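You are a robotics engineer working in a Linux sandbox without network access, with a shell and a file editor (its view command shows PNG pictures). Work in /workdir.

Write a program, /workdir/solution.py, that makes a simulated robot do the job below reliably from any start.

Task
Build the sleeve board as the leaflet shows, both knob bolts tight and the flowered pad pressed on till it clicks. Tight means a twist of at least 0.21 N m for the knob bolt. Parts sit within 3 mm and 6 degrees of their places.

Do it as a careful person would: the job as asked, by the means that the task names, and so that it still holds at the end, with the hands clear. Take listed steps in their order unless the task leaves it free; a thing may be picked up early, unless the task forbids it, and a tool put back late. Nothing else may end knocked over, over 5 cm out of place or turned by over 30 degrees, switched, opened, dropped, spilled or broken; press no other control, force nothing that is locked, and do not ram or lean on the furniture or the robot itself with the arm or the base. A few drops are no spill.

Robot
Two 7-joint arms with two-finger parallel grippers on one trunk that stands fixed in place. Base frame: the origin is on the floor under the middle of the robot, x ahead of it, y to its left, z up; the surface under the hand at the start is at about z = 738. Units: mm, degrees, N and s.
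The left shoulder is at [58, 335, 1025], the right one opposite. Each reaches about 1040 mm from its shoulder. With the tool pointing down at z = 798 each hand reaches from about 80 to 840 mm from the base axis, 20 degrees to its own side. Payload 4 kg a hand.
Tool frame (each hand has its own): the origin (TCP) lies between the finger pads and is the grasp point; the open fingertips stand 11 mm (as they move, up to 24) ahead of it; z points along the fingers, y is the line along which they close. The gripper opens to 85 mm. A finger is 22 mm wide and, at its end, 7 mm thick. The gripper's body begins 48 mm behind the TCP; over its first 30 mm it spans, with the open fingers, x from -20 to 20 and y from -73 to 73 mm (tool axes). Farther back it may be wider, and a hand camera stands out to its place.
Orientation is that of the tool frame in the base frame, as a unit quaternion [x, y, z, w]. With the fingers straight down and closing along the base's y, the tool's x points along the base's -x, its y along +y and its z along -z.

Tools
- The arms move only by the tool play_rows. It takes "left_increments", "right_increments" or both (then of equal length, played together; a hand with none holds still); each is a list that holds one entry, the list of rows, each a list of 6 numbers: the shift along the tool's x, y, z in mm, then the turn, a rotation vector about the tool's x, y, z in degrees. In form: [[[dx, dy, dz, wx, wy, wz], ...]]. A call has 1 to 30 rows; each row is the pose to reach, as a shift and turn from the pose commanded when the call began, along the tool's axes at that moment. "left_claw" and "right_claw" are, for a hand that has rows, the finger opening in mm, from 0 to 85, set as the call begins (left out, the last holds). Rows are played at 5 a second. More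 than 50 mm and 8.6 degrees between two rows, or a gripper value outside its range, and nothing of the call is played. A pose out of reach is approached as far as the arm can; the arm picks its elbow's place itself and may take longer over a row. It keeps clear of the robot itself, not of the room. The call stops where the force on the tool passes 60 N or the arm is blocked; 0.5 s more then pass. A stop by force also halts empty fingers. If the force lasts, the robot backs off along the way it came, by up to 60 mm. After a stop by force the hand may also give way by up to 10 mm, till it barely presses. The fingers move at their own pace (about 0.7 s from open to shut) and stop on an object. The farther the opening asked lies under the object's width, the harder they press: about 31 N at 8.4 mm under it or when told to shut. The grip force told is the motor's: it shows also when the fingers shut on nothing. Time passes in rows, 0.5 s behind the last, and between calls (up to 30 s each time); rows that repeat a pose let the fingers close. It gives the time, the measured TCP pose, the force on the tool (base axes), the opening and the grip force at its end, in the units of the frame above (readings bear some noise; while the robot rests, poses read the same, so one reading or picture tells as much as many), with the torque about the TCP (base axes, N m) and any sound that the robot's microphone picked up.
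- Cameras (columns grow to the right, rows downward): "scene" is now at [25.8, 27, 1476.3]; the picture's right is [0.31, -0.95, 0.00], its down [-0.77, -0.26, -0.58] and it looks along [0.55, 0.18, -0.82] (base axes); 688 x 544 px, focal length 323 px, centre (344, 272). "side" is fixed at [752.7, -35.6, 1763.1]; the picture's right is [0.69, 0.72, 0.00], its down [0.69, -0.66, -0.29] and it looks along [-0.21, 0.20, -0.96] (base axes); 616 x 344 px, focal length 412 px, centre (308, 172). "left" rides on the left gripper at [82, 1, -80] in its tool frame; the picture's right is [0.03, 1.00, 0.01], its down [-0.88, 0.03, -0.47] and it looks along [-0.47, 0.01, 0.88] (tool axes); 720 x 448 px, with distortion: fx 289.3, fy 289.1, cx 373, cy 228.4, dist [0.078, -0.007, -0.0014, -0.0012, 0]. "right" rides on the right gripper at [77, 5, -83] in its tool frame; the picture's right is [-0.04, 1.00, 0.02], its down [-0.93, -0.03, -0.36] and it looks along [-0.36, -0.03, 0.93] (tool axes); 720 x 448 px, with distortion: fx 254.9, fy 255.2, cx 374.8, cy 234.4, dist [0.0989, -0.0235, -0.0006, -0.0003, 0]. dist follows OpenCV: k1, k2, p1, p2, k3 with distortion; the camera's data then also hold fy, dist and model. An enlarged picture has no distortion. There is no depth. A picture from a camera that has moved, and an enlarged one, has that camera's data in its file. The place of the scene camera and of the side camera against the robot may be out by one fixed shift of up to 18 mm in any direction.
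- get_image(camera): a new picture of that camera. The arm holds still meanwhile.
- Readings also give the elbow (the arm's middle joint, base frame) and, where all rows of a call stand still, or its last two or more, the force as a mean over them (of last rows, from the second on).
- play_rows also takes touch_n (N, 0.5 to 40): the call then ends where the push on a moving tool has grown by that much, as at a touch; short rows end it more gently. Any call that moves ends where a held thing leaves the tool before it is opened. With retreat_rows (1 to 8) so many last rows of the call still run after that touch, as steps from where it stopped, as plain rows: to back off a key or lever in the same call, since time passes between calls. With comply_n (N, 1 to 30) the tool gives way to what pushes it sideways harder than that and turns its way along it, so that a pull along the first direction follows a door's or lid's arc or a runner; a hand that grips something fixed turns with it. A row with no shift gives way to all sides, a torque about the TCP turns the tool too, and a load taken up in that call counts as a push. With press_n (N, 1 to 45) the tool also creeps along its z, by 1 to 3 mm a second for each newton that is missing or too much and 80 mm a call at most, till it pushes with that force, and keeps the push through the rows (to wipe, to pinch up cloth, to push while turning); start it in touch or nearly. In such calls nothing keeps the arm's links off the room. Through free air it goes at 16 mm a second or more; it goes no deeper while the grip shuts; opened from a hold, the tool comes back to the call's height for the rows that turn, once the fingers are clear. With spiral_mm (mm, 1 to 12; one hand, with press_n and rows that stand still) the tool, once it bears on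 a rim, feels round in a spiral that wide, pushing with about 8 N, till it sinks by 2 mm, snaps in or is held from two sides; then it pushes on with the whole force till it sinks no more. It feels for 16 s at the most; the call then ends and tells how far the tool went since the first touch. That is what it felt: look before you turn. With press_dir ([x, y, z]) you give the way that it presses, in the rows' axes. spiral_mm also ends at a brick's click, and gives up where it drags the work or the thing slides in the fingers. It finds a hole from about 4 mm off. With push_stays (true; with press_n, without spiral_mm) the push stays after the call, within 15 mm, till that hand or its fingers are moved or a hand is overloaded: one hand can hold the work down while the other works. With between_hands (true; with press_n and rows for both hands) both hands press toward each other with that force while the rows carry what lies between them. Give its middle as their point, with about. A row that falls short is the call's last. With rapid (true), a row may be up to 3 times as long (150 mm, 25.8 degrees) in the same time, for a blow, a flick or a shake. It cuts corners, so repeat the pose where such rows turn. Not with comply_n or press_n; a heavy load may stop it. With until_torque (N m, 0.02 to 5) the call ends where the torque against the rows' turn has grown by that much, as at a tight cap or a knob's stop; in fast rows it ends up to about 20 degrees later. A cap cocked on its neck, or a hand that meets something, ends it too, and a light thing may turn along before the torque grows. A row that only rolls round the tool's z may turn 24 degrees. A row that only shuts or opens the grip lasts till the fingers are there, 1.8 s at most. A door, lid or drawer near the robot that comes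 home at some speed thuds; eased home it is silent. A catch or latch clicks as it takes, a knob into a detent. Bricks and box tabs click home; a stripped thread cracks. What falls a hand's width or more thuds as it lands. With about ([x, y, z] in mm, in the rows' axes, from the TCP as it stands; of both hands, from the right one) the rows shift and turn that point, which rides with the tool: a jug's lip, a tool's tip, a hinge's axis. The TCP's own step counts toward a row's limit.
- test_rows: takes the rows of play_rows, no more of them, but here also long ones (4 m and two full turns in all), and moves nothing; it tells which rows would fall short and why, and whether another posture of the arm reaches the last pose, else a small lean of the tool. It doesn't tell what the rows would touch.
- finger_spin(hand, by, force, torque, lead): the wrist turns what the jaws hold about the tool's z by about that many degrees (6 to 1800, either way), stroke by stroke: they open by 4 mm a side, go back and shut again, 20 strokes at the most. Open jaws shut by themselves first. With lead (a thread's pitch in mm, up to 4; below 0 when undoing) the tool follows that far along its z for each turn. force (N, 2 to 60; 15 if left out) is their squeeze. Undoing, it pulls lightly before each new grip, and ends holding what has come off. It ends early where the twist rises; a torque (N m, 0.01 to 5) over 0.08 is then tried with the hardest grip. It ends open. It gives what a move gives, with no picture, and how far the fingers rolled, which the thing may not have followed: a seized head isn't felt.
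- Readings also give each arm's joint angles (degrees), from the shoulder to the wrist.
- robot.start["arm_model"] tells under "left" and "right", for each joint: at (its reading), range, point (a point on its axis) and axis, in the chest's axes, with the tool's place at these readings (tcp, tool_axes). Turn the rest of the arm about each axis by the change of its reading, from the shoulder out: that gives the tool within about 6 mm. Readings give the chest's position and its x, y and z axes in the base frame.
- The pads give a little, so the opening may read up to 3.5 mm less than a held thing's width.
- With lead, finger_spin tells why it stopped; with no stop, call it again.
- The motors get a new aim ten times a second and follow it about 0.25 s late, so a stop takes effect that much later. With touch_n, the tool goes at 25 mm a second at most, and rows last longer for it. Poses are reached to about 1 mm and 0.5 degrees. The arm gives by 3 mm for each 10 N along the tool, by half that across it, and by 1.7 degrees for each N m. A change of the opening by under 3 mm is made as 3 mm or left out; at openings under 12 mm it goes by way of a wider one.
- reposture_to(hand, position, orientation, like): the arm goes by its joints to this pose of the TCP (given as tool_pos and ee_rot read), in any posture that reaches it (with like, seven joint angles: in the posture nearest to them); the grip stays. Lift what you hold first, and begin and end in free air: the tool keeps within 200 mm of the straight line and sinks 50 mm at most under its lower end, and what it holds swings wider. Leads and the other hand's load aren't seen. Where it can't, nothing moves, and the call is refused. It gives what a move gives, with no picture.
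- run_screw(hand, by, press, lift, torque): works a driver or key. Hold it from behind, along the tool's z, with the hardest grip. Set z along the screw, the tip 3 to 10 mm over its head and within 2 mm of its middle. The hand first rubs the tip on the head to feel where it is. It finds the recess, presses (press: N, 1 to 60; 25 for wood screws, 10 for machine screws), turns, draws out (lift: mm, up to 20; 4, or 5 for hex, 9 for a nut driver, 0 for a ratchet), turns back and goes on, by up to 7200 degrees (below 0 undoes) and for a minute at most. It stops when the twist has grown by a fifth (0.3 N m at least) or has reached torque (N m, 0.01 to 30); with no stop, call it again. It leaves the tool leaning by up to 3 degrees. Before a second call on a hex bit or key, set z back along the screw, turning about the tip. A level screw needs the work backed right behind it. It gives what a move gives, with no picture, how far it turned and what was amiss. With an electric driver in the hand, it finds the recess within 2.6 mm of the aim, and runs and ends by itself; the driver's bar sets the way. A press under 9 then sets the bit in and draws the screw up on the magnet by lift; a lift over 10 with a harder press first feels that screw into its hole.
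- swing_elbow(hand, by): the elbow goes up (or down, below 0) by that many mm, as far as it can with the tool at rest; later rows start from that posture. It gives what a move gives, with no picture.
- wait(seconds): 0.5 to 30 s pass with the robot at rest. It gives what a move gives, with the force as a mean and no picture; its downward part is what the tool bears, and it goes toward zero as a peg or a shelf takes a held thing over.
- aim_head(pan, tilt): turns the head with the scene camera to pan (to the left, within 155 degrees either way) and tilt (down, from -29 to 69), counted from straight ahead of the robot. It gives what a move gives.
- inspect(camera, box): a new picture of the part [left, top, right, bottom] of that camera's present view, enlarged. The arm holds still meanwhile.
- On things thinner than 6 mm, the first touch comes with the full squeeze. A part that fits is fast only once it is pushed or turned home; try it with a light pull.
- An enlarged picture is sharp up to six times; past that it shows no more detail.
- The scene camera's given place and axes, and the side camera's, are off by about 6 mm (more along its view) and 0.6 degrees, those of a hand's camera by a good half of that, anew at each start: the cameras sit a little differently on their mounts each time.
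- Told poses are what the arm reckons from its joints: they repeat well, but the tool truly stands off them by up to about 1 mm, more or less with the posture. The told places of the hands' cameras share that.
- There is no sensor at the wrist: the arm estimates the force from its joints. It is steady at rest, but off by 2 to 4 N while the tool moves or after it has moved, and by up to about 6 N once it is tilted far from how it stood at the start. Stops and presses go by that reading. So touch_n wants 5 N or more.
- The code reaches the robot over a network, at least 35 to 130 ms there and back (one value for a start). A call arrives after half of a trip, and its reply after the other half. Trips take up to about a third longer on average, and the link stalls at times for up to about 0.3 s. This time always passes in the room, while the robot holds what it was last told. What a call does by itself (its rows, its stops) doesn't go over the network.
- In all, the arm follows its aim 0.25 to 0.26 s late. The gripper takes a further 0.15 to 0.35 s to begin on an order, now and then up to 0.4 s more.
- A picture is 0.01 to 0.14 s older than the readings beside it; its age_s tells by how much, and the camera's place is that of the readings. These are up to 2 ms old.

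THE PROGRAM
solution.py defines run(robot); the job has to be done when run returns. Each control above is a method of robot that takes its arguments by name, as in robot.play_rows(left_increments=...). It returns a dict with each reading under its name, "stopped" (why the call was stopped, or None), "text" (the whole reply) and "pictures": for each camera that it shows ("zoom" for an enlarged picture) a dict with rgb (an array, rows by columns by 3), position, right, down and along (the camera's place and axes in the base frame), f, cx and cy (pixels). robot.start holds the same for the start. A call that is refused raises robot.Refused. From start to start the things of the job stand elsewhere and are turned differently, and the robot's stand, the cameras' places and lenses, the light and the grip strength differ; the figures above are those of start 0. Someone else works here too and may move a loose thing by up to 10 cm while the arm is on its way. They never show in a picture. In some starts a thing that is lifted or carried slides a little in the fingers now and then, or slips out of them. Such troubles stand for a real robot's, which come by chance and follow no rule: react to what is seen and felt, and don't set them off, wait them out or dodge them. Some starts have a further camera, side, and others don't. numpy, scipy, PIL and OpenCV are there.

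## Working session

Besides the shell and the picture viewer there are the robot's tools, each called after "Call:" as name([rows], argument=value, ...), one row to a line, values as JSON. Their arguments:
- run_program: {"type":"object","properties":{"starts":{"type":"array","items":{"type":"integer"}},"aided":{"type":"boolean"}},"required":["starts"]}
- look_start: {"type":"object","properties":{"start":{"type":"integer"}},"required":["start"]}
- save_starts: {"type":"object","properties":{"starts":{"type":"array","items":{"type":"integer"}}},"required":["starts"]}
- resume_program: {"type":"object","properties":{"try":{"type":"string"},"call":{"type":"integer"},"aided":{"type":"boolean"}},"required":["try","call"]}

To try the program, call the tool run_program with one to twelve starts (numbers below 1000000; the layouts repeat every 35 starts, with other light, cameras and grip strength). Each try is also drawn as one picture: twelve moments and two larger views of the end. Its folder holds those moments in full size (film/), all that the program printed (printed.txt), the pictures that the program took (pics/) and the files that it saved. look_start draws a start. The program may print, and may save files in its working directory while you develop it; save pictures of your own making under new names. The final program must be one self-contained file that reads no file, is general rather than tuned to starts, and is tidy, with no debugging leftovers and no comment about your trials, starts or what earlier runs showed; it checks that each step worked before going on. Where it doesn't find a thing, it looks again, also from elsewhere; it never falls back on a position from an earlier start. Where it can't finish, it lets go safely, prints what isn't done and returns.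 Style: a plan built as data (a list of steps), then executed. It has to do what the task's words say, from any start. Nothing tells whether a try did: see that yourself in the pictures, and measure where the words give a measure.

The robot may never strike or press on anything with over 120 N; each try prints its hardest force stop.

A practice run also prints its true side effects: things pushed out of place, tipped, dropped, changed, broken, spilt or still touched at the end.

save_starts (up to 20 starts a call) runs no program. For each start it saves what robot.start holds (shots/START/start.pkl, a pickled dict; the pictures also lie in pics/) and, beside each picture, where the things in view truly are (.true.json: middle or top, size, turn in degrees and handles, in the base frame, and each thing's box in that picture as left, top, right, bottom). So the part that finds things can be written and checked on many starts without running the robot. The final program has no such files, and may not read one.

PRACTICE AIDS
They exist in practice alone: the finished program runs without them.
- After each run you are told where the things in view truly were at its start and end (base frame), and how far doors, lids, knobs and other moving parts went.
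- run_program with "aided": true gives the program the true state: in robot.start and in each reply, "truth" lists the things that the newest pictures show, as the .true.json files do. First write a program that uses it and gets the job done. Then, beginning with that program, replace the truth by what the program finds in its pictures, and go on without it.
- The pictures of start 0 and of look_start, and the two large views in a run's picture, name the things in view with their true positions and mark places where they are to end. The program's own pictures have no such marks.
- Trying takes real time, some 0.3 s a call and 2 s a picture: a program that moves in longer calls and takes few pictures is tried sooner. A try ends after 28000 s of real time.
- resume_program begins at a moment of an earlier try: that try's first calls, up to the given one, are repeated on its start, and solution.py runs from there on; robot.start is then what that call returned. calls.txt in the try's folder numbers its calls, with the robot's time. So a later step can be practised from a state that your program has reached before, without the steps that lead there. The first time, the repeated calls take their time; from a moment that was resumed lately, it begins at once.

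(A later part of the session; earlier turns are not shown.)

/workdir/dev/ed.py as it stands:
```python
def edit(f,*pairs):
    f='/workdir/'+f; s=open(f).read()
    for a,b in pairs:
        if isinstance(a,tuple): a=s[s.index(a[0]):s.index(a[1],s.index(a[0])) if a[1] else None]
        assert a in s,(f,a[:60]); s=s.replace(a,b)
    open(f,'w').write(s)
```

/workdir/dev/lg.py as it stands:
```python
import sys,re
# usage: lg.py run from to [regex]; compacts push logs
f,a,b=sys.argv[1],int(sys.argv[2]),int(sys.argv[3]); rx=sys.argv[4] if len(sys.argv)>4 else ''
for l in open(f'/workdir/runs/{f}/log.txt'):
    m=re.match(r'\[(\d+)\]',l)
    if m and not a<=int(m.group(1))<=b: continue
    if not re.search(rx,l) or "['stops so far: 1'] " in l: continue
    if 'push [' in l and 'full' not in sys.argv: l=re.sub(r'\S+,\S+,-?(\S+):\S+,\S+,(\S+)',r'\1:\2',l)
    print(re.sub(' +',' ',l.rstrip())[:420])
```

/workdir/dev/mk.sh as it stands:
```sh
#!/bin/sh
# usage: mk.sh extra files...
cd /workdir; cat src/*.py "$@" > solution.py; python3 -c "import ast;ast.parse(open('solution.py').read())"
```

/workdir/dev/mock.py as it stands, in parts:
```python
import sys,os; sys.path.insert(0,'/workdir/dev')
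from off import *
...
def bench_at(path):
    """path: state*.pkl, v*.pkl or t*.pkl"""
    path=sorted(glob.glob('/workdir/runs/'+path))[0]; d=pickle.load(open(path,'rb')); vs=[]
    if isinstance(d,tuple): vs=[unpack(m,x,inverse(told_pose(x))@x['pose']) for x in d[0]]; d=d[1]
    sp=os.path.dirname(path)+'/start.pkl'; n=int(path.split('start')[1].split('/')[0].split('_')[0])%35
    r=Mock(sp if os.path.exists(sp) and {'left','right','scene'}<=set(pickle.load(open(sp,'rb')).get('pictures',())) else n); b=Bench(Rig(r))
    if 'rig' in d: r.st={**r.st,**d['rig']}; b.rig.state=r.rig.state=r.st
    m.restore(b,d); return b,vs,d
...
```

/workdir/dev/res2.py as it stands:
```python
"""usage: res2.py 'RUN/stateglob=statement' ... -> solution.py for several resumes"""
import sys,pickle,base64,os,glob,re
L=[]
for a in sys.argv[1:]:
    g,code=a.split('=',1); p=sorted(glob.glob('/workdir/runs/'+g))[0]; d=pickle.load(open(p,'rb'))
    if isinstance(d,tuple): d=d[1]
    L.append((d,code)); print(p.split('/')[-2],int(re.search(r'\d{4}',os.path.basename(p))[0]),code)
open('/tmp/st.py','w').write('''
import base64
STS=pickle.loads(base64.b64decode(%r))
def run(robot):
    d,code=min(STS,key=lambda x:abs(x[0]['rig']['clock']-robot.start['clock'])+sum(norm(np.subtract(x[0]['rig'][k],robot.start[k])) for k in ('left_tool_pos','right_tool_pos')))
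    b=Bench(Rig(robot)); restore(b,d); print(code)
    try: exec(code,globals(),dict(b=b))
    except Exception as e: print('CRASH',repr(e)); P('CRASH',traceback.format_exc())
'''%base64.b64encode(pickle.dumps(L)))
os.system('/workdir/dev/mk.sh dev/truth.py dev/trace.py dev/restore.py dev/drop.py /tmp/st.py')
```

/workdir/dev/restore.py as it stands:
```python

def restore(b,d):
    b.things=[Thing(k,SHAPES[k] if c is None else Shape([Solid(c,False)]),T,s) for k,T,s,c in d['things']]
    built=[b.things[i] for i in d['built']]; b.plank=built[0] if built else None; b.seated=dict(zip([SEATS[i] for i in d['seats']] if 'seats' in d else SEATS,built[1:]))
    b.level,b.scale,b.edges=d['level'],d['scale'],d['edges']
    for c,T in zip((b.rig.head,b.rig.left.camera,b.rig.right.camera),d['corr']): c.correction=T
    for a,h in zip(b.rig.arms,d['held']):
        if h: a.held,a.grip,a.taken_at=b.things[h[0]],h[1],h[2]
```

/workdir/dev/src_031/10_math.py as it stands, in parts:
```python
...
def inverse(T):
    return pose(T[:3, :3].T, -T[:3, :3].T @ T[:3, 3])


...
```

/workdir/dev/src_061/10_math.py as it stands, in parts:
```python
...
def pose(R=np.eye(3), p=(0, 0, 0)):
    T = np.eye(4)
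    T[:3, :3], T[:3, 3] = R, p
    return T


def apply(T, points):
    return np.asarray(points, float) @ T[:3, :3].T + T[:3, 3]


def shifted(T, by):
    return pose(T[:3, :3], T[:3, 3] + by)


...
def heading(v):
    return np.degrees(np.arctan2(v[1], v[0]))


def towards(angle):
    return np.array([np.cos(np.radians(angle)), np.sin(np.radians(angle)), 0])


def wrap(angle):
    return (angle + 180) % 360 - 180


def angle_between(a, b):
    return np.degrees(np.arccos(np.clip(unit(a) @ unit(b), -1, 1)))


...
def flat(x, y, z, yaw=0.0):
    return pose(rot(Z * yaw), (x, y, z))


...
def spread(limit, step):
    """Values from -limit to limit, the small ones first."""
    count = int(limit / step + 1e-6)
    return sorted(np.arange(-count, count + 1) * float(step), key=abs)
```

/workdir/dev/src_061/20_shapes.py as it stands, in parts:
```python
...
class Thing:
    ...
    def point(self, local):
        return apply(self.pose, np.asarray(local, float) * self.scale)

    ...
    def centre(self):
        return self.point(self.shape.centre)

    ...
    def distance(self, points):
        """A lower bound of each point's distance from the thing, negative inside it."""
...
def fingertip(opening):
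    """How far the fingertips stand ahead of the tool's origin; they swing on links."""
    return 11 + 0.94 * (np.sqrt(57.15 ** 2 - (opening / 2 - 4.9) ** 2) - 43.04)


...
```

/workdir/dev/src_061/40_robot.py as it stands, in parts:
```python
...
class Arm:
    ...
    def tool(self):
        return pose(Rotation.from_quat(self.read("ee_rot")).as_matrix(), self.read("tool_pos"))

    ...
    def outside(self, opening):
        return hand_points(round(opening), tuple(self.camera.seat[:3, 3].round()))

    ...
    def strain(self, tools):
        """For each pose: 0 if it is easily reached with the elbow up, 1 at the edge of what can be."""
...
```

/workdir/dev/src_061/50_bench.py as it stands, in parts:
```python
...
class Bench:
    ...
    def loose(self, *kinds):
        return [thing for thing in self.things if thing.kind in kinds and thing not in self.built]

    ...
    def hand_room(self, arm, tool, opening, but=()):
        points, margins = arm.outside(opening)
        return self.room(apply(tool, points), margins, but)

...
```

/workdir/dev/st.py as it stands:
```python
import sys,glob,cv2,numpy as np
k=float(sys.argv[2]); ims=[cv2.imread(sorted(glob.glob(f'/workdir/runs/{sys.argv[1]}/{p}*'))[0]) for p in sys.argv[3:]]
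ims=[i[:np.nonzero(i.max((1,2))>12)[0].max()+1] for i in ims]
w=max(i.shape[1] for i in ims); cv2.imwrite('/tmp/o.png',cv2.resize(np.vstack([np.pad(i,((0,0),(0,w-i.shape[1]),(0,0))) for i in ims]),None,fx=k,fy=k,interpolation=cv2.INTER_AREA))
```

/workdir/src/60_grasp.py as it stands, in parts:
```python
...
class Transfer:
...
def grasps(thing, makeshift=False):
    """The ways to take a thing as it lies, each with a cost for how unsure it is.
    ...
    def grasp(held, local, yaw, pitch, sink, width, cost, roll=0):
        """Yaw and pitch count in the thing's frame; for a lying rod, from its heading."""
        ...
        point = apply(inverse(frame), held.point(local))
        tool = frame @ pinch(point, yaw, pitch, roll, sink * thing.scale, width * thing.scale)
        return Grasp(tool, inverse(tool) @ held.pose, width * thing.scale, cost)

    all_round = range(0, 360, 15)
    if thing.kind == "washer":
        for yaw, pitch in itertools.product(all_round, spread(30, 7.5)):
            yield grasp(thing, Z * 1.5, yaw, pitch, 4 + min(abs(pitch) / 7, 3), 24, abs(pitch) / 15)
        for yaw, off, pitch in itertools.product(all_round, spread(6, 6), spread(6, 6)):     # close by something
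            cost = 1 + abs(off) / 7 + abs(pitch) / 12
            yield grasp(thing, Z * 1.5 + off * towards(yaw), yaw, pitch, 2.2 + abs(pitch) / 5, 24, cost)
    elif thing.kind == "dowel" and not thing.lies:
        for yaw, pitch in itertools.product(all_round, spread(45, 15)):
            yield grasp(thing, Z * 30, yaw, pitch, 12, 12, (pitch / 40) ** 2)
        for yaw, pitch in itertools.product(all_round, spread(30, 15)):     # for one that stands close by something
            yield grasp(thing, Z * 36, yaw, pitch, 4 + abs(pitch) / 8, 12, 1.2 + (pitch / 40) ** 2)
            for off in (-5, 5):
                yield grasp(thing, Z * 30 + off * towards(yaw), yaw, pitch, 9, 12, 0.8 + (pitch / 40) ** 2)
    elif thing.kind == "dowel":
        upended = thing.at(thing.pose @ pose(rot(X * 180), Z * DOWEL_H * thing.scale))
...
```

```bash
cd /workdir; cat > /tmp/a.py <<'E'
from mock import *
cases=[('058_start210',-53,23,165),('058_start213',129,63,25),('058_start215',292,63,12),('058_start219',281,-64,133),('059_start227',133,-63,23),('059_start230',265,62.5,84),('059_start231',-52.5,-12,147),('059_start233',-53,-7,115)]
for run,x,y,a in cases:
    b,vs,d=bench_at(run+'/state*_08.pkl')
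    w=b.loose('washer')[0]; w.pose=flat(*b.plank.point((x,y,0))[:2],b.level,a+heading(b.plank.pose[:3,0]))
    print(run,x,y,w.centre.round(),round(heading(b.plank.pose[:3,0])))
    def who(arm,tool,op):
        pts,mg=arm.outside(op); P=apply(tool,pts)
        r={t.kind+str(i):round(float((t.distance(P)-mg).min()),1) for i,t in enumerate(b.things) if t is not w}
        return {k:v for k,v in r.items() if v<4}
    for arm in b.rig.arms:
        G=list(grasps(w,True)); S=arm.strain(np.array([g.tool for g in G]))
        R=[(min(b.hand_room(arm,shifted(g.tool,Z*(2.5+z)),g.width+gap,[w]) for z,gap in ((0,0),(0,7),(30,0),(60,0))),s,i) for i,(g,s) in enumerate(zip(G,S)) if np.isfinite(s)]
        for r,s,i in sorted(R,reverse=True)[:2]: print('  ',arm.name,len(R),round(r,1),round(s,1),i,round(G[i].cost,1),'yaw',round(wrap(heading(G[i].tool[:3,0])-heading(b.plank.pose[:3,0]))),'lean',round(angle_between(G[i].tool[:3,2],-Z)),who(arm,shifted(G[i].tool,Z*2.5),G[i].width+7))
E
dev/py /tmp/a.py
```

```text
058_start210 -53 23 [507. 353. 739.] -67
   left 386 0.6 0.0 338 2.4 yaw 0 lean 6 {'board6': 3.4}
   left 386 0.6 0.0 335 1.5 yaw 0 lean 6 {'plank0': 1.8, 'board6': 2.3}
   right 22 -14.9 1.1 104 1.5 yaw -30 lean 23 {'plank0': -7.9, 'riser3': -14.9, 'dowel4': -5.0, 'board6': -10.6}
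   right 22 -16.8 0.3 204 1.5 yaw 135 lean 23 {'plank0': -8.5, 'riser3': -16.8, 'dowel4': -4.4, 'board6': -10.7}
058_start213 129 63 [702.  42. 752.] -86
   left 284 -0.7 1.5 363 1.9 yaw -95 lean 0 {'board1': -0.7}
   left 284 -0.7 1.3 360 1.0 yaw -95 lean 0 {'plank0': -0.2, 'board1': -0.7}
   right 110 -5.7 1.2 361 1.5 yaw -95 lean 6 {'plank0': -1.4, 'board1': -5.7, 'dowel7': -0.6}
   right 110 -6.4 1.4 364 2.4 yaw -95 lean 6 {'plank0': 1.8, 'board1': -6.4, 'dowel7': -0.6}
058_start215 292 63 [696. -75. 749.] -100
   left 82 -4.3 1.8 370 1.5 yaw -93 lean 6 {'plank0': -0.8, 'board7': -4.3}
   left 82 -6.1 1.7 376 2.4 yaw -93 lean 6 {'plank0': -6.1, 'board7': -4.3}
   right 334 0.5 0.8 365 2.4 yaw -108 lean 6 {'plank0': 0.5, 'pad9': 2.9}
   right 334 0.3 1.2 371 1.5 yaw -93 lean 6 {'plank0': 0.3, 'pad9': 0.6}
058_start219 281 -64 [421. -39. 737.] -105
   left 380 0.7 0.0 419 2.4 yaw 103 lean 6 {'plank0': 3.4, 'board5': 3.5}
   left 380 0.7 0.0 410 2.4 yaw 88 lean 6 {}
   right 384 0.7 0.0 419 2.4 yaw 103 lean 6 {'plank0': 3.4, 'board5': 2.3}
   right 384 0.7 0.0 410 2.4 yaw 88 lean 6 {'board5': 2.3}
059_start227 133 -63 [589. 153. 741.] -87
   left 380 0.7 0.0 266 2.4 yaw 98 lean 6 {}
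   left 380 0.7 0.0 257 2.4 yaw 83 lean 6 {}
   right 249 0.7 0.2 257 2.4 yaw 83 lean 6 {}
   right 249 0.7 0.1 266 2.4 yaw 98 lean 6 {}
059_start230 265 62.5 [798.  66. 735.] -96
   left 38 -8.7 0.0 8 2.0 yaw 84 lean 30 {'plank0': -4.5, 'board1': -8.7}
   left 38 -9.7 1.3 120 1.0 yaw -81 lean 15 {'plank0': -5.1, 'board1': -9.7}
   right 16 -8.7 1.0 115 2.0 yaw -96 lean 30 {'plank0': -4.5, 'board1': -8.7}
   right 16 -8.7 0.8 8 2.0 yaw 84 lean 30 {'plank0': -4.5, 'board1': -8.7}
059_start231 -52.5 -12 [501. 190. 743.] -98
   left 388 0.6 0.0 356 2.4 yaw 12 lean 6 {'plank0': 2.5, 'board2': 2.5}
   left 388 0.6 0.0 347 2.4 yaw -3 lean 6 {'board2': 2.5}
   right 332 0.6 1.5 347 2.4 yaw -3 lean 6 {'board2': 2.5}
   right 332 0.6 0.9 356 2.4 yaw 12 lean 6 {'plank0': 2.5, 'board2': 2.5}
059_start233 -53 -7 [467. 432. 747.] -86
   left 377 0.7 0.0 365 2.4 yaw -5 lean 6 {}
   left 377 0.7 0.0 374 2.4 yaw 10 lean 6 {'plank0': 3.4}
   right 6 -20.8 1.4 151 2.0 yaw -5 lean 30 {'plank0': -5.0, 'board2': -10.7, 'riser3': -20.1, 'dowel11': -6.2}
   right 6 -21.6 0.5 35 2.0 yaw 160 lean 30 {'plank0': -5.8, 'board2': -10.6, 'riser3': -21.6, 'dowel11': -5.6}
```

```bash
cd /workdir; cat > /tmp/e.py <<'E'
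import sys; sys.path.insert(0,'/workdir/dev')
from ed import edit
edit('src/60_grasp.py',
('''        for yaw, off, pitch in itertools.product(all_round, spread(6, 6), spread(6, 6)):     # close by something
            cost = 1 + abs(off) / 7 + abs(pitch) / 12
            yield grasp(thing, Z * 1.5 + off * towards(yaw), yaw, pitch, 2.2 + abs(pitch) / 5, 24, cost)
''','''        for yaw in np.arange(0, 360, 7.5):     # for one that lies flat on the ground, perhaps close by something
            for off, pitch in ((0, 0), (5, 0), (-5, 0), (4, -4), (-4, 4)):
                cost = 1 + abs(off) / 6 + abs(pitch) / 8
                yield grasp(thing, Z * 1.5 + off * towards(yaw), yaw, pitch, 2.2, 24, cost)
'''))
E
python3 /tmp/e.py; grep -n "WASHER_H" src/20_shapes.py; dev/mk.sh; (time timeout 550 dev/py dev/hem2.py washer flat 08 24) > /tmp/h1.txt 2>&1 &
(time timeout 550 dev/py dev/hem2.py bolt lie 10 24) > /tmp/h2.txt 2>&1; wait; cat /tmp/h1.txt /tmp/h2.txt
```

```text
9:PLANK_H, RISER_H, BOARD_H, PAD_H, WASHER_H, DOWEL_H = 18, 60, 16, 18, 3, 40
128:        "washer": Shape([Solid(lathed(((0, 12), (WASHER_H, 12))))],
129:                        holes([0], 12, WASHER_H) + holes([0], 3.35, WASHER_H), True),
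058_start213 STUCK [129.  63.   1.] 25 [('plank', 1)] 3
059_start224 STUCK [ 92. -62.   1.] 74 [('plank', 0), ('pad', 4)] 7
059_start230 STUCK [265.  62.   1.] 84 [('plank', 0)] 0
washer flat [0.83 0.88 0.88]

real	2m33.440s
user	2m31.887s
sys	0m0.119s
059_start230 STUCK [-57.  82.  10.] 106 [('plank', 0)] 0
bolt lie [0.58 0.96 0.96]

real	2m25.796s
user	2m23.854s
sys	0m0.122s
```

```bash
cd /workdir; python3 dev/res2.py '061_start250/state1080*=execute(b,PLAN[9:10])'; grep -n TROUBLE runs/061_start241/log.txt; cat runs/061_start241/printed.txt
```

```text
061_start250 1080 execute(b,PLAN[9:10])
147:[737] TROUBLE the bolt does not go in | bring 28.9 37.4
156:[773] TROUBLE the washer is not in its place | recover confirm_seated 85.0 85.0
put the first knob bolt in: the bolt does not go in
put the first knob bolt in: the washer is not in its place
The sleeve board is built.
```

Call:
resume_program(try="061_start250", call=1080)

```text
start 250: the program ran to its end; ended at 2812 s after 397 calls; force stops 0; side effects: sleeve washer1 is still touched; picture: runs/062_start250/film.png
truly, at the start (base frame, mm): base plank middle [658.0, 72.0, 756.0], turned -100.0 degrees; riser block middle [759.0, 446.0, 777.0], turned 28.0 degrees; tapered board middle [798.0, 51.0, 759.0], turned 86.0 degrees; dowel middle [697.0, -128.0, 767.0], turned -172.0 degrees; dowel middle [610.0, -371.0, 767.0], turned -124.0 degrees; dowel middle [553.0, 79.0, 784.0], turned -62.0 degrees; dowel middle [552.0, 8.0, 784.0], turned -88.0 degrees; washer middle [637.0, -238.0, 790.0], turned 89.0 degrees; washer middle [622.0, -304.0, 790.0], turned 99.0 degrees; flowered pad middle [552.0, 118.0, 756.0], turned -94.0 degrees; knob bolt middle [469.0, -285.0, 757.0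], turned 151.0 degrees; knob bolt middle [508.0, -115.0, 757.0], turned 66.0 degrees; hardware stand middle [630.0, -272.0, 771.0], turned -102.0 degrees
truly, at the end (base frame, mm): base plank middle [659.0, 72.0, 756.0], turned -100.0 degrees; riser block middle [672.0, 153.0, 794.0], turned -99.0 degrees; tapered board middle [658.0, 73.0, 835.0], turned -100.0 degrees; dowel middle [678.0, 188.0, 817.0], turned -175.0 degrees; dowel middle [662.0, 97.0, 817.0], turned 11.0 degrees; dowel middle [678.0, 188.0, 771.0], turned -54.0 degrees; dowel middle [663.0, 96.0, 771.0], turned -88.0 degrees; washer middle [683.0, 217.0, 841.0], turned -158.0 degrees; washer middle [585.0, -1.0, 749.0], turned 53.0 degrees; flowered pad middle [552.0, 118.0, 756.0], turned -94.0 degrees; knob bolt middle [469.0, -285.0, 757.0], turned 151.0 degrees; knob bolt middle [550.0, -90.0, 757.0], turned -109.0 degrees; hardware stand middle [630.0, -272.0, 771.0], turned -102.0 degrees; leaflet middle [996.0, -101.0, 889.0], turned -101.0 degrees
execute(b,PLAN[9:10])
lay the second washer on its hole: the fingers missed the washer
lay the second washer on its hole: the fingers missed the washer
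lay the second washer on its hole: the washer is not where it was seen
lay the second washer on its hole: no hand can take the washer as it lies
lay the second washer on its hole: no hand can take the washer as it lies
lay the second washer on its hole: the fingers missed the washer
lay the second washer on its hole: the fingers missed the washer
```

```bash
cd /workdir; python3 dev/lg.py 062_start250 0 5000 | grep -v ' rod ' | cut -c1-240 | head -70; ls runs/062_start250 | tr '\n' ' '
```

```text
[3] STEP 9 lay the second washer on its hole cpu 1
[8] locate washer[581.6 -14.6 749.1] y9.2 t0.0 m0.84 0.92 0.73 0.85
[15] push [5 3] [ 0.7 -1.4 2.6] 1.5:2 1.9:5 1.9:7 2.0:6
[16] TROUBLE the fingers missed the washer | bring fetch lay_aside pick 84.7 0.0
[16] RECOVER
[40] stock stand[ 630. -271.9 767.9] y-102.4 t0.2 pad[550.7 118.5 756.5] y-94.1 t0.1 bolt[ 466.8 -284. 760.1] y-102.8 t87.8 bolt[ 507.3 -115.1 757.2] y-60.6 t82.2 | lacking ['washer'] 2
[46] locate washer[539.6 223.3 762.5] y154.5 t18.5 m0.44 0.37 0.51 0.43
[63] stock | lacking ['washer'] 1
[68] locate washer[582.2 -15.1 749.1] y-8.1 t0.0 m0.93 0.94 0.92
[72] measure_seated washer[682.9 217.3 841. ] y0.6 t0.1 m0.96 0.89 0.94 0.99
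[72] seated True [ 0.15 -0.06 -0.07]
[72] STEP 9 lay the second washer on its hole cpu 199
[77] locate washer[582.3 -15.2 749. ] y1.0 t0.0 m0.80 0.94 0.65 0.79
[84] push [5 3] [-0.9 -1.5 0.8] 0.7:2 1.0:5 0.9:5
[85] TROUBLE the fingers missed the washer | bring fetch lay_aside pick 84.7 0.0
[85] RECOVER
[109] stock stand[ 629.9 -272. 767.9] y-102.4 t0.2 pad[550.7 118.5 756.5] y-94.1 t0.1 bolt[ 466.5 -283.4 760.4] y-102.2 t88.5 bolt[ 507.2 -115. 757.2] y-60.4 t82.2 | lacking ['washer'] 4
[115] locate washer[540. 223.9 761. ] y147.1 t17.7 m0.56 0.58 0.50 0.57
[122] locate washer[ 457.8 -324.8 749.1] y1.4 t0.0 m0.53 0.64 0.40
[126] locate washer[ 885.7 -128.6 763.4] y-10.6 t77.9 m0.50 0.53 0.46
[138] stock | lacking ['washer'] 1
[143] locate washer[ 527.9 -155.4 749.1] y5.9 t0.0 m0.52 0.52 0.51 0.50
[146] measure_seated washer[682.6 217.2 841. ] y0.3 t0.1 m0.93 0.92 0.93
[146] seated True [ 0.16 -0.06 -0.15]
[146] STEP 9 lay the second washer on its hole cpu 407
[156] locate bolt[ 508.3 -115. 757.3] y-61.3 t82.2 m0.60 0.57 0.67 0.56
[162] picked bolt right cost 0.4 lean 10 open 28.9 of 28.4 F 32.2 {'makeshift': True}
[174] locate washer[ 527.5 -152.4 749.1] y-3.8 t0.0 m0.01 0.00 0.01 0.02
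[174] TROUBLE the washer is not where it was seen | bring fetch pick examine 60.0 43.3
[174] RECOVER
[196] stock stand[ 629.9 -272. 767.9] y-102.4 t0.2 pad[550.7 118.4 756.5] y-94.1 t0.1 bolt[ 464.5 -282.8 761.7] y-99.3 t90.4 bolt[550.2 -89.7 757.2] y120.0 t82.2 | lacking ['washer'] 4
[201] locate washer[ 881.2 -138.3 770.7] y-11.7 t77.3 m0.53 0.53 0.53
[204] measure_seated washer[682.4 217.6 841. ] y0.2 t0.0 m0.89 0.91 0.87
[204] seated True [ 0.16 -0.06 -0.15]
[204] STEP 9 lay the second washer on its hole cpu 447
[204] TROUBLE no hand can take the washer as it lies | bring fetch 84.7 85.0
[204] RECOVER
[229] stock stand[ 630. -271.9 767.9] y-102.4 t0.3 pad[550.7 118.3 756.6] y-94.1 t0.1 bolt[ 466. -283.5 760.3] y-101.4 t88.3 bolt[550. -90. 757.2] y120.6 t82.2 | lacking ['washer'] 3
[235] locate washer[540.3 223.9 761.1] y168.0 t18.5 m0.46 0.43 0.42 0.56
[242] locate washer[ 887.8 -111.8 765.7] y-11.3 t75.2 m0.50 0.51 0.50
[245] measure_seated washer[682.8 217.1 840.9] y0.4 t0.1 m0.93 0.91 0.94
[245] seated True [ 0.24 -0.05 -0.19]
[245] STEP 9 lay the second washer on its hole cpu 481
[245] TROUBLE no hand can take the washer as it lies | bring fetch 84.7 85.0
[245] RECOVER
[269] stock stand[ 629.9 -272. 767.9] y-102.4 t0.2 pad[550.6 118.5 756.5] y-94.1 t0.1 bolt[ 466.5 -283.7 760.4] y-101.7 t88.5 bolt[550.1 -89.5 757.2] y120.4 t82.2 | lacking ['washer'] 4
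[275] locate washer[540.4 222.9 765.4] y137.3 t21.7 m0.30 0.27 0.32 0.31
[285] locate washer[ 887.9 -115.8 763. ] y-10.8 t74.7 m0.49 0.48 0.50 0.00
[300] stock | lacking ['washer'] 1
[305] locate washer[583.2 -10.5 749.1] y-3.0 t0.0 m0.93 0.96 0.91
[308] measure_seated washer[683. 217.4 841.1] y0.4 t0.1 m0.95 0.92 0.99
[308] seated True [ 0.13 -0.07 -0.04]
[308] STEP 9 lay the second washer on its hole cpu 519
[313] locate washer[583.4 -10.3 749.1] y6.6 t0.0 m0.86 0.94 0.68 0.92
[320] push [5 3] [ 0.9 -1.5 1.6] 1.0:2 1.0:6 1.0:5
[321] TROUBLE the fingers missed the washer | bring fetch lay_aside pick 84.7 0.0
[321] RECOVER
[345] stock stand[ 630. -272.1 767.9] y-102.4 t0.2 pad[550.7 118.4 756.5] y-94.1 t0.1 bolt[ 465.5 -283.1 761.8] y-99.9 t90.3 bolt[549.9 -89.7 757.2] y120.5 t82.2 | lacking ['washer'] 4
[350] locate washer[535.2 93.9 759.6] y178.0 t21.2 m0.51 0.48 0.55
[356] locate washer[540.2 223.1 764.3] y149.5 t18.7 m0.33 0.32 0.37 0.29
[364] locate washer[ 877.2 -161.3 768.8] y-11.4 t77.9 m0.49 0.54 0.44
[376] stock | lacking ['washer'] 1
[381] locate washer[584.6 -2.4 749.1] y-2.5 t0.0 m0.94 0.96 0.92
[384] measure_seated washer[683. 217.3 841.1] y-0.0 t0.1 m0.96 0.92 0.99
[384] seated True [ 0.15 -0.08 -0.05]
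[384] STEP 9 lay the second washer on its hole cpu 728
[389] locate washer[585. -2.3 749.1] y9.1 t0.0 m0.84 0.92 0.68 0.92
[396] push [5 3] [0. 0. 0.2] 1.1:3 1.1:6 1.1:5
[397] TROUBLE the fingers missed the washer | bring fetch lay_aside pick 84.7 0.0
calls.txt f0008_washer.jpg f0046_washer.jpg f0068_washer.jpg f0072_washer.jpg f0077_washer.jpg f0115_washer.jpg f0122_washer.jpg f0126_washer.jpg f0143_washer.jpg f0146_washer.jpg f0156_bolt.jpg f0174_washer.jpg f0201_washer.jpg f0204_washer.jpg f0235_washer.jpg f0242_washer.jpg f0245_washer.jpg f0275_washer.jpg f0285_washer.jpg f0305_washer.jpg f0308_washer.jpg f0313_washer.jpg f0350_washer.jpg f0356_washer.jpg f0364_washer.jpg f0381_washer.jpg f0384_washer.jpg f0389_washer.jpg film film.png log.txt pics printed.txt solution.py start.pkl state0003_09.pkl state0072_09.pkl state0146_09.pkl state0204_09.pkl state0245_09.pkl state0308_09.pkl state0384_09.pkl stock0040.pkl stock0063.pkl stock0109.pkl stock0138.pkl stock0196.pkl stock0229.pkl stock0269.pkl stock0300.pkl stock0345.pkl stock0376.pkl t0016.pkl t0085.pkl t0174.pkl t0204.pkl t0245.pkl t0321.pkl t0397.pkl v0008.pkl v0072.pkl v0077.pkl v0146.pkl v0156.pkl v0174.pkl v0204.pkl v0245.pkl v0308.pkl v0313.pkl v0384.pkl v0389.pkl 
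```

```bash
cd /workdir; sed -n 112,170p runs/061_start241/log.txt | python3 -c "
import sys,re
for l in sys.stdin:
    if 'stops so far' in l or ' rod ' in l: continue
    if 'push [' in l: l=re.sub(r'\S+,\S+,-?(\S+):\S+,\S+,(\S+)',r'\1:\2',l)
    print(re.sub(' +',' ',l.rstrip())[:240])"
```

```text
[498] grip change [ 0.39 -0.11 0.94] [-0.22 1.82 -0.46] plank [ 0.65 -0.57 0. ] open 28.9
[501] measure_grip bolt[442.8 278.3 889.8] y36.0 t0.6 m0.82 0.36 0.87
[501] grip change [-0.89 0.45 1.35] [ 7.87 -0.14 8.69] plank [-0.18 0.18 0. ] open 28.9
[509] push [4.88 9. ] [-1.6 0.6 1. ] 1.4:2 2.5:1 3.7:4 3.7:8 3.7:11 3.7:6
[521] push [78.3 9. ] [-0.8 -0.2 2.1] 0.6:3 0.6:7 0.6:12 0.6:5
[534] push [78.08 9. ] [-2.2 1.5 1.6] 0.4:4 0.4:8 0.4:12 0.6:2
[546] push [78.08 9. ] [-1.7 0.6 1.8] 0.3:4 0.3:10 0.4:12 0.3:5
[556] push [78.38 9. ] [-1.8 1.5 0.4] 0.8:2 0.8:5 0.8:7 1.0:12 1.0:6
[561] measure_grip bolt[442.5 274.9 892.7] y36.1 t0.7 m0.85 0.31 0.92
[561] grip change [ 1.17 -0.31 -1.87] [-0.07 0.61 -0.01] plank [ 0.16 -0.27 0. ] open 28.9
[564] measure_grip bolt[443.7 280.3 889.3] y36.0 t1.5 m0.89 0.00 0.93
[564] grip change [-3.23 0.23 3.39] [ 0.23 -1.38 0.07] plank [ 0.02 -0.03 0. ] open 28.9
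[572] push [4.77 9. ] [-2.1 -0.1 1.2] 1.4:1 3.0:0 3.3:4 3.4:8 3.3:11 3.3:6
[580] push [78.63 9. ] [-1.3 0. 1.1] 0.7:4 0.8:4 0.8:11 0.7:4
[594] push [78.33 9. ] [-0.1 -0.3 0.6] 0.6:2 0.6:7 0.6:9 0.6:14 0.4:5
[604] push [78.53 9. ] [-0.3 -0.1 -0.2] 0.9:2 1.0:4 1.0:9 1.0:5
[616] push [77.86 9. ] [-2. -0.3 0.1] 0.2:2 0.2:4 0.3:10 0.3:3
[621] measure_grip bolt[440.9 278.6 892.8] y24.1 t0.2 m0.83 0.21 0.91
[621] grip change [-0.85 -0.25 0.4 ] [8.12 0.13 8.51] plank [-0.04 0.16 0. ] open 28.9
[624] measure_grip bolt[443.1 275.8 890.4] y35.6 t0.2 m0.88 0.38 0.94
[624] grip change [ 0.22 -0.19 -0.43] [-7.75 -0.07 -8.29] plank [ 0.01 -0.2 0. ] open 28.9
[631] push [4.22 9. ] [-2.8 0.1 1.1] 1.5:1 2.4:2 2.4:6 2.5:9 2.5:13 2.6:5
[639] push [79.1 9. ] [-1.9 2.4 1. ] 0.9:3 0.9:7 1.0:11 0.9:5
[647] push [80. 9.] [-1.5 1.4 1. ] 1.3:1 1.8:4 2.0:9 2.0:12 2.0:5
[658] push [78.9 9. ] [-2. -0.5 1.3] 1.7:1 2.7:2 3.4:4 3.4:6 3.5:10 3.5:15 3.4:7
[671] push [76.1 9. ] [-1.1 -1.5 1.4] 1.1:2 1.1:4 1.2:8 1.3:12 1.1:6
[676] measure_grip bolt[442.4 273.4 893. ] y35.8 t1.3 m0.80 0.38 0.86
[676] grip change [ 2.01 -0.28 -2.84] [-0.12 1.26 -0.27] plank [-0.02 0.07 0. ] open 28.9
[678] measure_grip bolt[441.5 276.6 890.4] y35.9 t0.3 m0.86 0.86
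[678] grip change [ 0.2 0.31 -0.49] [-0.06 0.1 -0.07] plank [-0.1 -0.07 0. ] open 28.9
[689] push [4.3 9. ] [0.2 1.7 0.6] 1.4:2 1.8:3 1.8:9 1.9:11 1.8:4
[698] push [79.89 9. ] [-2.8 0.5 1.1] 0.8:2 0.9:7 0.9:9 0.9:12 0.9:6
[712] push [80.37 9. ] [-1.4 1.5 0.6] 1.4:-1 2.8:-0 4.2:3 4.2:6 4.2:8 4.3:13 4.2:5
[725] push [76.97 9. ] [-1.5 1.2 0.2] 0.9:3 0.9:6 1.0:10 1.0:4
[734] push [77.26 9. ] [-0.8 2. 1.1] 1.3:2 1.3:6 1.3:8 1.4:13 1.4:4
[737] TROUBLE the bolt does not go in | bring 28.9 37.4
[737] RECOVER
[764] stock stand[ 458.1 -234.8 756.9] y-84.9 t0.2 pad[295.7 135.1 745.8] y-86.2 t0.1 bolt[ 629.7 -164.3 746.5] y67.6 t82.2 bolt[ 329.7 -174.4 746.5] y67.3 t82.2 | lacking [] 0
[770] measure_seated washer[442.8 279.9 829.5] y-1.2 t0.1 m0.95 0.94 0.95 0.96
[770] seated False [-3. 0.89 0.1 ]
[773] measure_seated washer[442.8 279.8 829.5] y-1.1 t0.1 m0.96 0.92 0.96 0.98
[773] seated False [-3. 0.89 0.1 ]
[773] TROUBLE the washer is not in its place | recover confirm_seated 85.0 85.0
[773] RECOVER
[798] stock stand[ 458.1 -234.8 756.9] y-84.9 t0.2 pad[295.7 135.1 745.8] y-86.3 t0.1 washer[443.5 279.7 829.4] y0.0 t0.0 bolt[ 630. -164.3 746.5] y68.2 t82.2 bolt[ 330.1 -174. 746.5] y66.9 t82.2 | lacking [] 0
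[803] measure_seated washer[448. 218.3 829.5] y12.6 t0.2 m0.96 0.95 0.95 0.98
[803] seated True [ 0.52 -0.28 0.05]
[803] STEP 8 lay the first washer on its hole cpu 122
[808] locate washer[443. 280.1 829.5] y-8.0 t0.0 m0.94 0.92 0.95 0.96
[815] push [5 3] [-1. 0.6 0.2] 1.0:-0 1.1:2 1.2:6 1.1:2
[817] picked washer left cost 1.4 lean 0 open 21.5 of 23.2 F 32.8
[822] measure_grip washer[441.8 276.3 854.4] y-8.2 t0.6 m0.98 0.95 1.00 0.93
[822] grip change [-0.16 -0.19 0.24] [ 0.13 -0.55 0.27] plank [0.37 0.01 0. ] open 21.5
[826] measure_grip washer[442.7 276. 841. ] y-8.6 t0.3 m0.98 0.95 1.00 0.96
```

```bash
cd /workdir; cat > /tmp/a.py <<'E'
from mock import *
for f in ('t0016','t0085','t0321','t0397'):
    b,vs,d=bench_at('062_start250/'+f+'*')
    w=b.loose('washer')[0]; arm=b.rig.right
    print(f,'lean',round(angle_between(arm.tool[:3,2],-Z),1),'washer in tool',apply(inverse(arm.tool),w.point(Z*1.5)).round(1),'tip',fingertip(24),fingertip(0),'z of corners',(apply(arm.tool,np.array([[-11,0,fingertip(0)],[11,0,fingertip(0)]]))[:,2]-b.level).round(1), 'roll',np.degrees(arm.tool[2,1]).round(1),arm.force)
E
dev/py /tmp/a.py; grep -h -B1 "picked washer" runs/0[3-6]*/log.txt | grep -A1 "push" | grep picked | awk '{print $6,$8,$10,$12}' | sort | uniq -c; grep -c "missed the washer" runs/*/log.txt | grep -v ':0'; python3 dev/st.py 061_start241 1 f0498 f0501 f0564
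```

```text
t0016 lean 4.2 washer in tool [ 1.5  0.3 25.5] tip 23.84721746521603 24.065578203466206 z of corners [2.  3.6] roll 0.0 [-1.  -3.5 10.2]
t0085 lean 4.1 washer in tool [ 2.7  2.  25.8] tip 23.84721746521603 24.065578203466206 z of corners [2.2 3.8] roll -0.2 [ 0.7 -1.1  8.4]
t0321 lean 4.4 washer in tool [ 2.6  2.3 25.8] tip 23.84721746521603 24.065578203466206 z of corners [2.2 3.9] roll -0.4 [ 2.1 -0.2  8.3]
t0397 lean 4.2 washer in tool [ 2.5  0.2 25.7] tip 23.84721746521603 24.065578203466206 z of corners [2.1 3.7] roll -0.1 [-0.2 -2.4  9.3]
      1 1.4 0 21.5 23.2
      1 1.4 0 21.6 23.1
      1 1.4 0 21.7 23.5
      1 1.4 0 22.0 23.8
      2 1.4 0 22.8 23.8
      1 1.4 0 23.2 23.5
      1 1.4 0 23.2 23.8
      4 1.4 0 23.5 23.8
      1 1.5 0 22.4 23.1
      1 1.5 0 23.2 23.5
runs/023_start105/log.txt:2
runs/026_start119/log.txt:4
runs/035_start193/log.txt:5
runs/062_start250/log.txt:4
```

View /tmp/o.png

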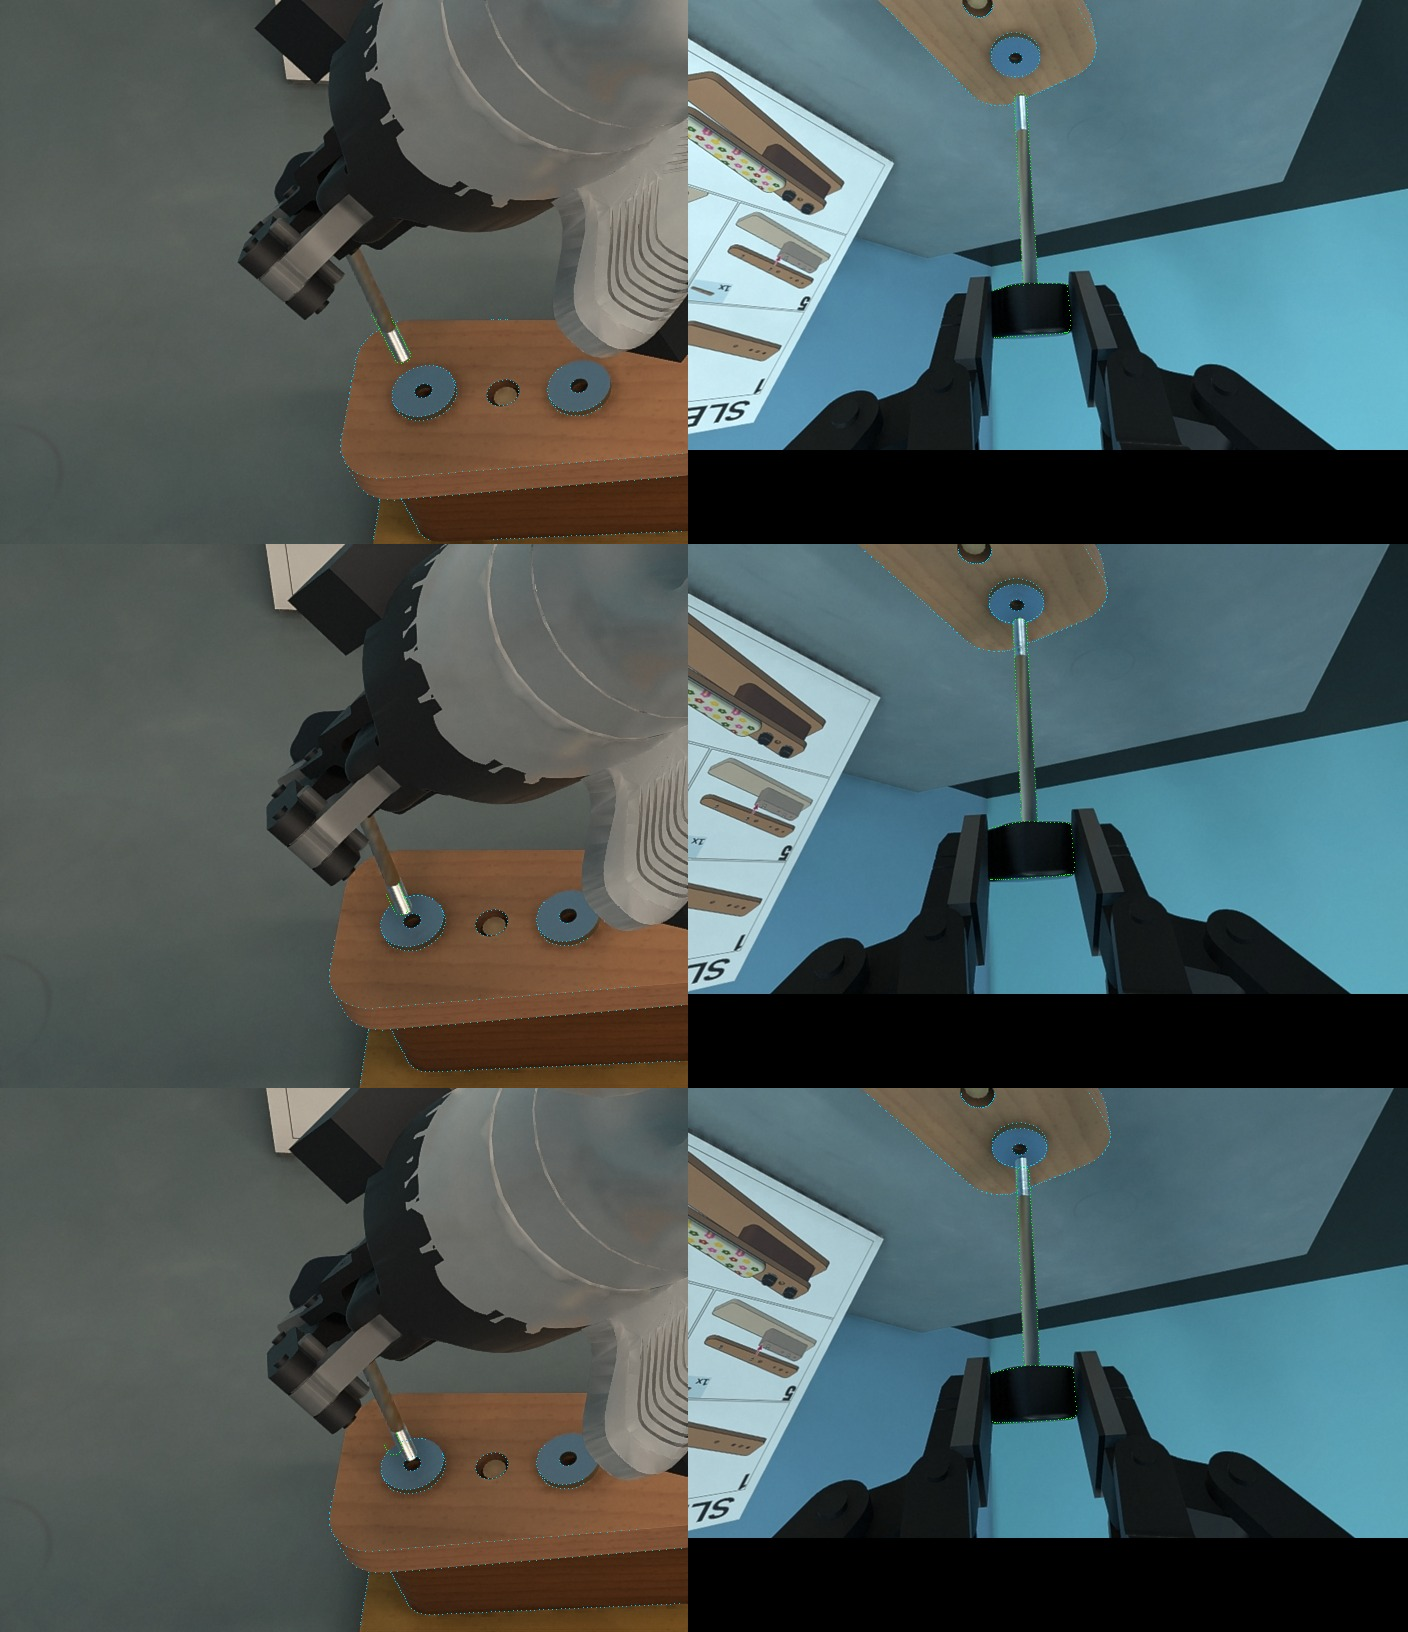

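```bash
cd /workdir; cat src/78_measure.py; python3 dev/lg.py 061_start241 470 500 | cut -c1-220; python3 dev/lg.py 061_start241 826 900 | cut -c1-200 | head -30
```

```text
# ---------------------------------------------------------------- measuring from near by

KNOB_TURNS = np.array([pose(rot(Z * angle)) for angle in range(0, 72, 12)])     # it has five lobes
DROOPS = [turned(np.eye(4), Y * angle, X * 140) for angle in (0, 1.5, 3, 4.5, 6)]     # of a board that is not home


def some_points(thing):
    return thing.point(thing.shape.cloud[::len(thing.shape.cloud) // 40 + 1])


def borne_out(bench, thing, views):
    return match(thing, views, bench.things) > {"bolt": 0.33, "pad": 0.58}.get(thing.kind, 0.5)


def turn_knob_to_match(bench, bolt, views):
    bolt.pose = max(bolt.pose @ KNOB_TURNS, key=lambda T: match(bolt.at(T), views, bench.besides(bolt)))


def seek_rod(bench, thing, views, reaches, held=False):
    """Moves a round part to where it fits best near by, in any attitude."""
    rods, axis = RodSearch(bench, thing.kind, views, held), thing.pose[:3, 2]
    thing.pose = rods.refine(thing.pose[:3, 3] + axis * rods.middle, axis, bench.besides(thing), reaches)[0].pose
    if thing.kind == "bolt":
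        turn_knob_to_match(bench, thing, views)


def locate(bench, thing, views):
    """Measures a loose thing anew near where it was last seen; False if it is not there."""
    if thing.shape.is_round:
        seek_rod(bench, thing, views, (5, 4, 3) * thing.lies + (2.5, 1.8, 1.2, 0.8))
    else:
        best_pose(thing, views, [thing.pose @ pose(p=X * along) for along in spread(60, 2)], 3, bench.things)
    rolling = 20 * (thing.kind == "bolt")
    if settle(bench, thing) if thing.shape.is_round else thing.tilt < 1:
        search(thing, views, 3 if thing.shape.is_round else 6, 6, bench.things)
        body = Body([thing], (4, 4, 0.1), (rolling * thing.lies, 0, 3), rot(Z * heading(thing.pose[:3, 2])))
    else:
        body = Body([thing], (3, 3, 3), (4, 4, 3 + rolling), thing.pose[:3, :3])
    fit([body], views, bench.things, (2.5, 1.5, 1, 0.6, 0.4))
    if not thing.shape.is_round and not borne_out(bench, thing, views):
        tipped = thing.at(thing.pose)
        tip_to_match(tipped, views, bench.besides(thing))
        if match(tipped, views, bench.besides(thing)) > 0.65:
            thing.pose = tipped.pose
    return borne_out(bench, thing, views)


def examine(bench, thing):
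    believed = thing.centre
    if not locate(bench, thing, views_of(bench, some_points(thing), 30)):
        bench.mistaken.append(believed)
        raise Trouble(f"the {thing.kind} is not where it was seen")


def follow_work(bench, views):
    """Measures where the work stands now; it must be near where it was."""
    deck, others = bench.deck.at(bench.deck.pose), bench.besides(bench.deck)
    search(deck, views, 7, 2, others)
    if match(deck, views, others) > match(bench.deck, views, others) + 0.1:
        bench.move_work(bench.deck, deck.pose)
    fit([Body(bench.built, (3, 3, 0), (0, 0, 1))], views, bench.things, (3, 2, 1.2, 0.7))
    if not any(borne_out(bench, part, views) for part in (bench.deck, bench.plank)):
        raise Trouble("the work is not where it was seen")


def fit_with_work(bench, body, views):
    """Fits a body together with the parts of the work, each of which has a little play."""
    parts = [Body([part], (0.4, 0.4, 0), (0, 0, 0.15 * (not part.shape.is_round)))
             for part in bench.built if part not in body.things]
    fit([body, *parts], views, bench.things, (2, 1.2, 0.8, 0.5, 0.3))


def measure_grip(bench, arm, point):
    """Sees how the held thing sits in the fingers, and where the work stands below it."""
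    held, axes = arm.held, arm.tool[:3, :3]
    points = some_points(held)
    views = views_of(bench, np.vstack([points[norm((points - point)[:, :2]) < 130], point]), 35)
    follow_work(bench, views)
    pads = apply(arm.tool, Z * (fingertip(arm.opening) - 6))
    believed, results = held.pose, []
    for reach in (0, 4, 10):
        held.pose = believed
        if reach:
            search(held, views, reach, 2 * reach, bench.things, axes.T[[2, 0, 1]], pads)
        if held.kind == "bolt":
            seek_rod(bench, held, views, (2.5, 1.8, 1.2, 0.8)[3 * (not reach):], held=True)
        fit_with_work(bench, Body([held], (2, 0.5, 2), (1, 3, 1), axes, pads), views)
        results.append((match(held, views, bench.things), held.pose))
        if results[-1][0] > 0.8:
            break
    held.pose = max(results, key=lambda result: result[0])[1]
    if not borne_out(bench, held, views):
        raise Trouble(f"the {held.kind} does not sit in the fingers as it should")
    arm.grip = inverse(arm.tool) @ held.pose


def measure_seated(bench, seat):
    """Measures a part on the work; True if it is in its seat, though perhaps not yet home."""
    part = bench.seated.pop(seat)
    try:
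        heights = [bench.on_work(seat.x, z) for z in np.arange(seat.home, min(seat.mouth, seat.release + 7), 0.7)]
        poses = [spun(T, part.pose)[0] if part.shape.is_round else T for T in heights]
        part.pose = poses[len(poses) // 2]
        views = views_of(bench, some_points(part), 35)
        follow_work(bench, views)
        results = []
        turns = {"bolt": KNOB_TURNS, "board": DROOPS}.get(part.kind, [np.eye(4)])
        for band, turn in itertools.product(np.array_split(poses, len(poses) // 12 + 1), turns):
            part.pose = band[0] @ turn
            best_pose(part, views, band @ turn, 1.0, bench.things)
            results.append((search(part, views, 4, 0, bench.things), part.pose))
        part.pose = max(results, key=lambda result: result[0])[1]
        play = 0.1 if part.kind == "washer" else 1.0
        fit_with_work(bench, Body([part], (1.5, 1.5, 2 * play), (play, play, 10 if part.kind == "bolt" else 1)), views)
        miss = norm((part.pose - bench.on_work(seat.x, 0))[:2, 3])
        return borne_out(bench, part, views) and miss < (5 if part.kind in ("bolt", "pad") else 3) and part.tilt < 10
    finally:
        bench.seated[seat] = part


def confirm_seated(bench, seat):
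    """Has a part that is not in its seat count as loose again."""
    point = bench.on_work(seat.x, seat.mouth)[:3, 3]
    for arm in bench.rig.arms:
        if apart(arm.tool, arm.watch) < 10:
            watch_from_aside(bench, arm, point)
    if not (measure_seated(bench, seat) or measure_seated(bench, seat)):
        del bench.seated[seat]
        raise Trouble(f"the {seat.kind} is not in its place")
[475] push [4.81 5. ] [1.3 0.2 1.5] 1.6:2 2.6:2 3.0:5 3.1:6 3.1:9 3.2:6
[480] measure_seated washer[448. 219. 829.5] y12.7 t0.1 m0.94 0.85 0.97 0.95
[480] seated True [ 0.49 -0.24 0.11]
[480] STEP 10 put the first knob bolt in cpu 82
[488] locate bolt[ 333.4 -172.9 746.5] y64.7 t82.2 m0.85 0.92 0.79 0.86
[494] picked bolt left cost 0.1 lean 40 open 28.9 of 28.1 F 32.7
[498] measure_grip bolt[442.2 279.4 905.2] y47.6 t1.8 m0.78 0.61 0.82
[498] grip change [ 0.39 -0.11 0.94] [-0.22 1.82 -0.46] plank [ 0.65 -0.57 0. ] open 28.9
[826] measure_grip washer[442.7 276. 841. ] y-8.6 t0.3 m0.98 0.95 1.00 0.96
[826] grip change [-0.02 0.28 -0.1 ] [-0.08 -0.26 0.37] plank [-0.26 0.01 0. ] open 21.5
[835] push [5.32 5. ] [0.2 1.7 0.5] 1.7:2 2.6:1 4.4:0 5.7:1 5.6:1
[840] measure_seated washer[442.8 276.2 829.6] y-8.5 t0.0 m0.95 0.95 0.95 0.95
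[840] seated True [0.14 0.18 0.12]
[840] STEP 10 put the first knob bolt in cpu 128
[846] locate bolt[ 329.5 -173.5 746.4] y67.0 t82.2 m0.81 0.83 0.69 0.92
[853] picked bolt left cost 0.9 lean 40 open 28.9 of 28.1 F 33.3
[858] measure_grip bolt[442.8 277.5 906.1] y24.2 t1.8 m0.77 0.72 0.77 0.78
[858] grip change [ 0.82 -0.03 0.37] [1.89 1.78 2.41] plank [-0.01 0.06 0. ] open 28.9
[862] measure_grip bolt[443.4 277.2 889.3] y35.8 t0.6 m0.77 0.64 0.79 0.74
[862] grip change [-0.35 -0.15 0.27] [-7.87 0.34 -8.32] plank [0.3 0.12 0. ] open 28.9
[872] push [5.79 9. ] [-1.7 1. -0.2] 2.2:-0 3.4:0 5.5:0 5.3:0
[888] push [76.63 9. ] [-1.5 0.2 0.8] 1.2:2 2.3:2 3.9:2 5.5:1 6.9:1 8.2:2 12.9:1 16.9:-1 20.8:-0 21.0:7 20.6:10 20.5:7
```

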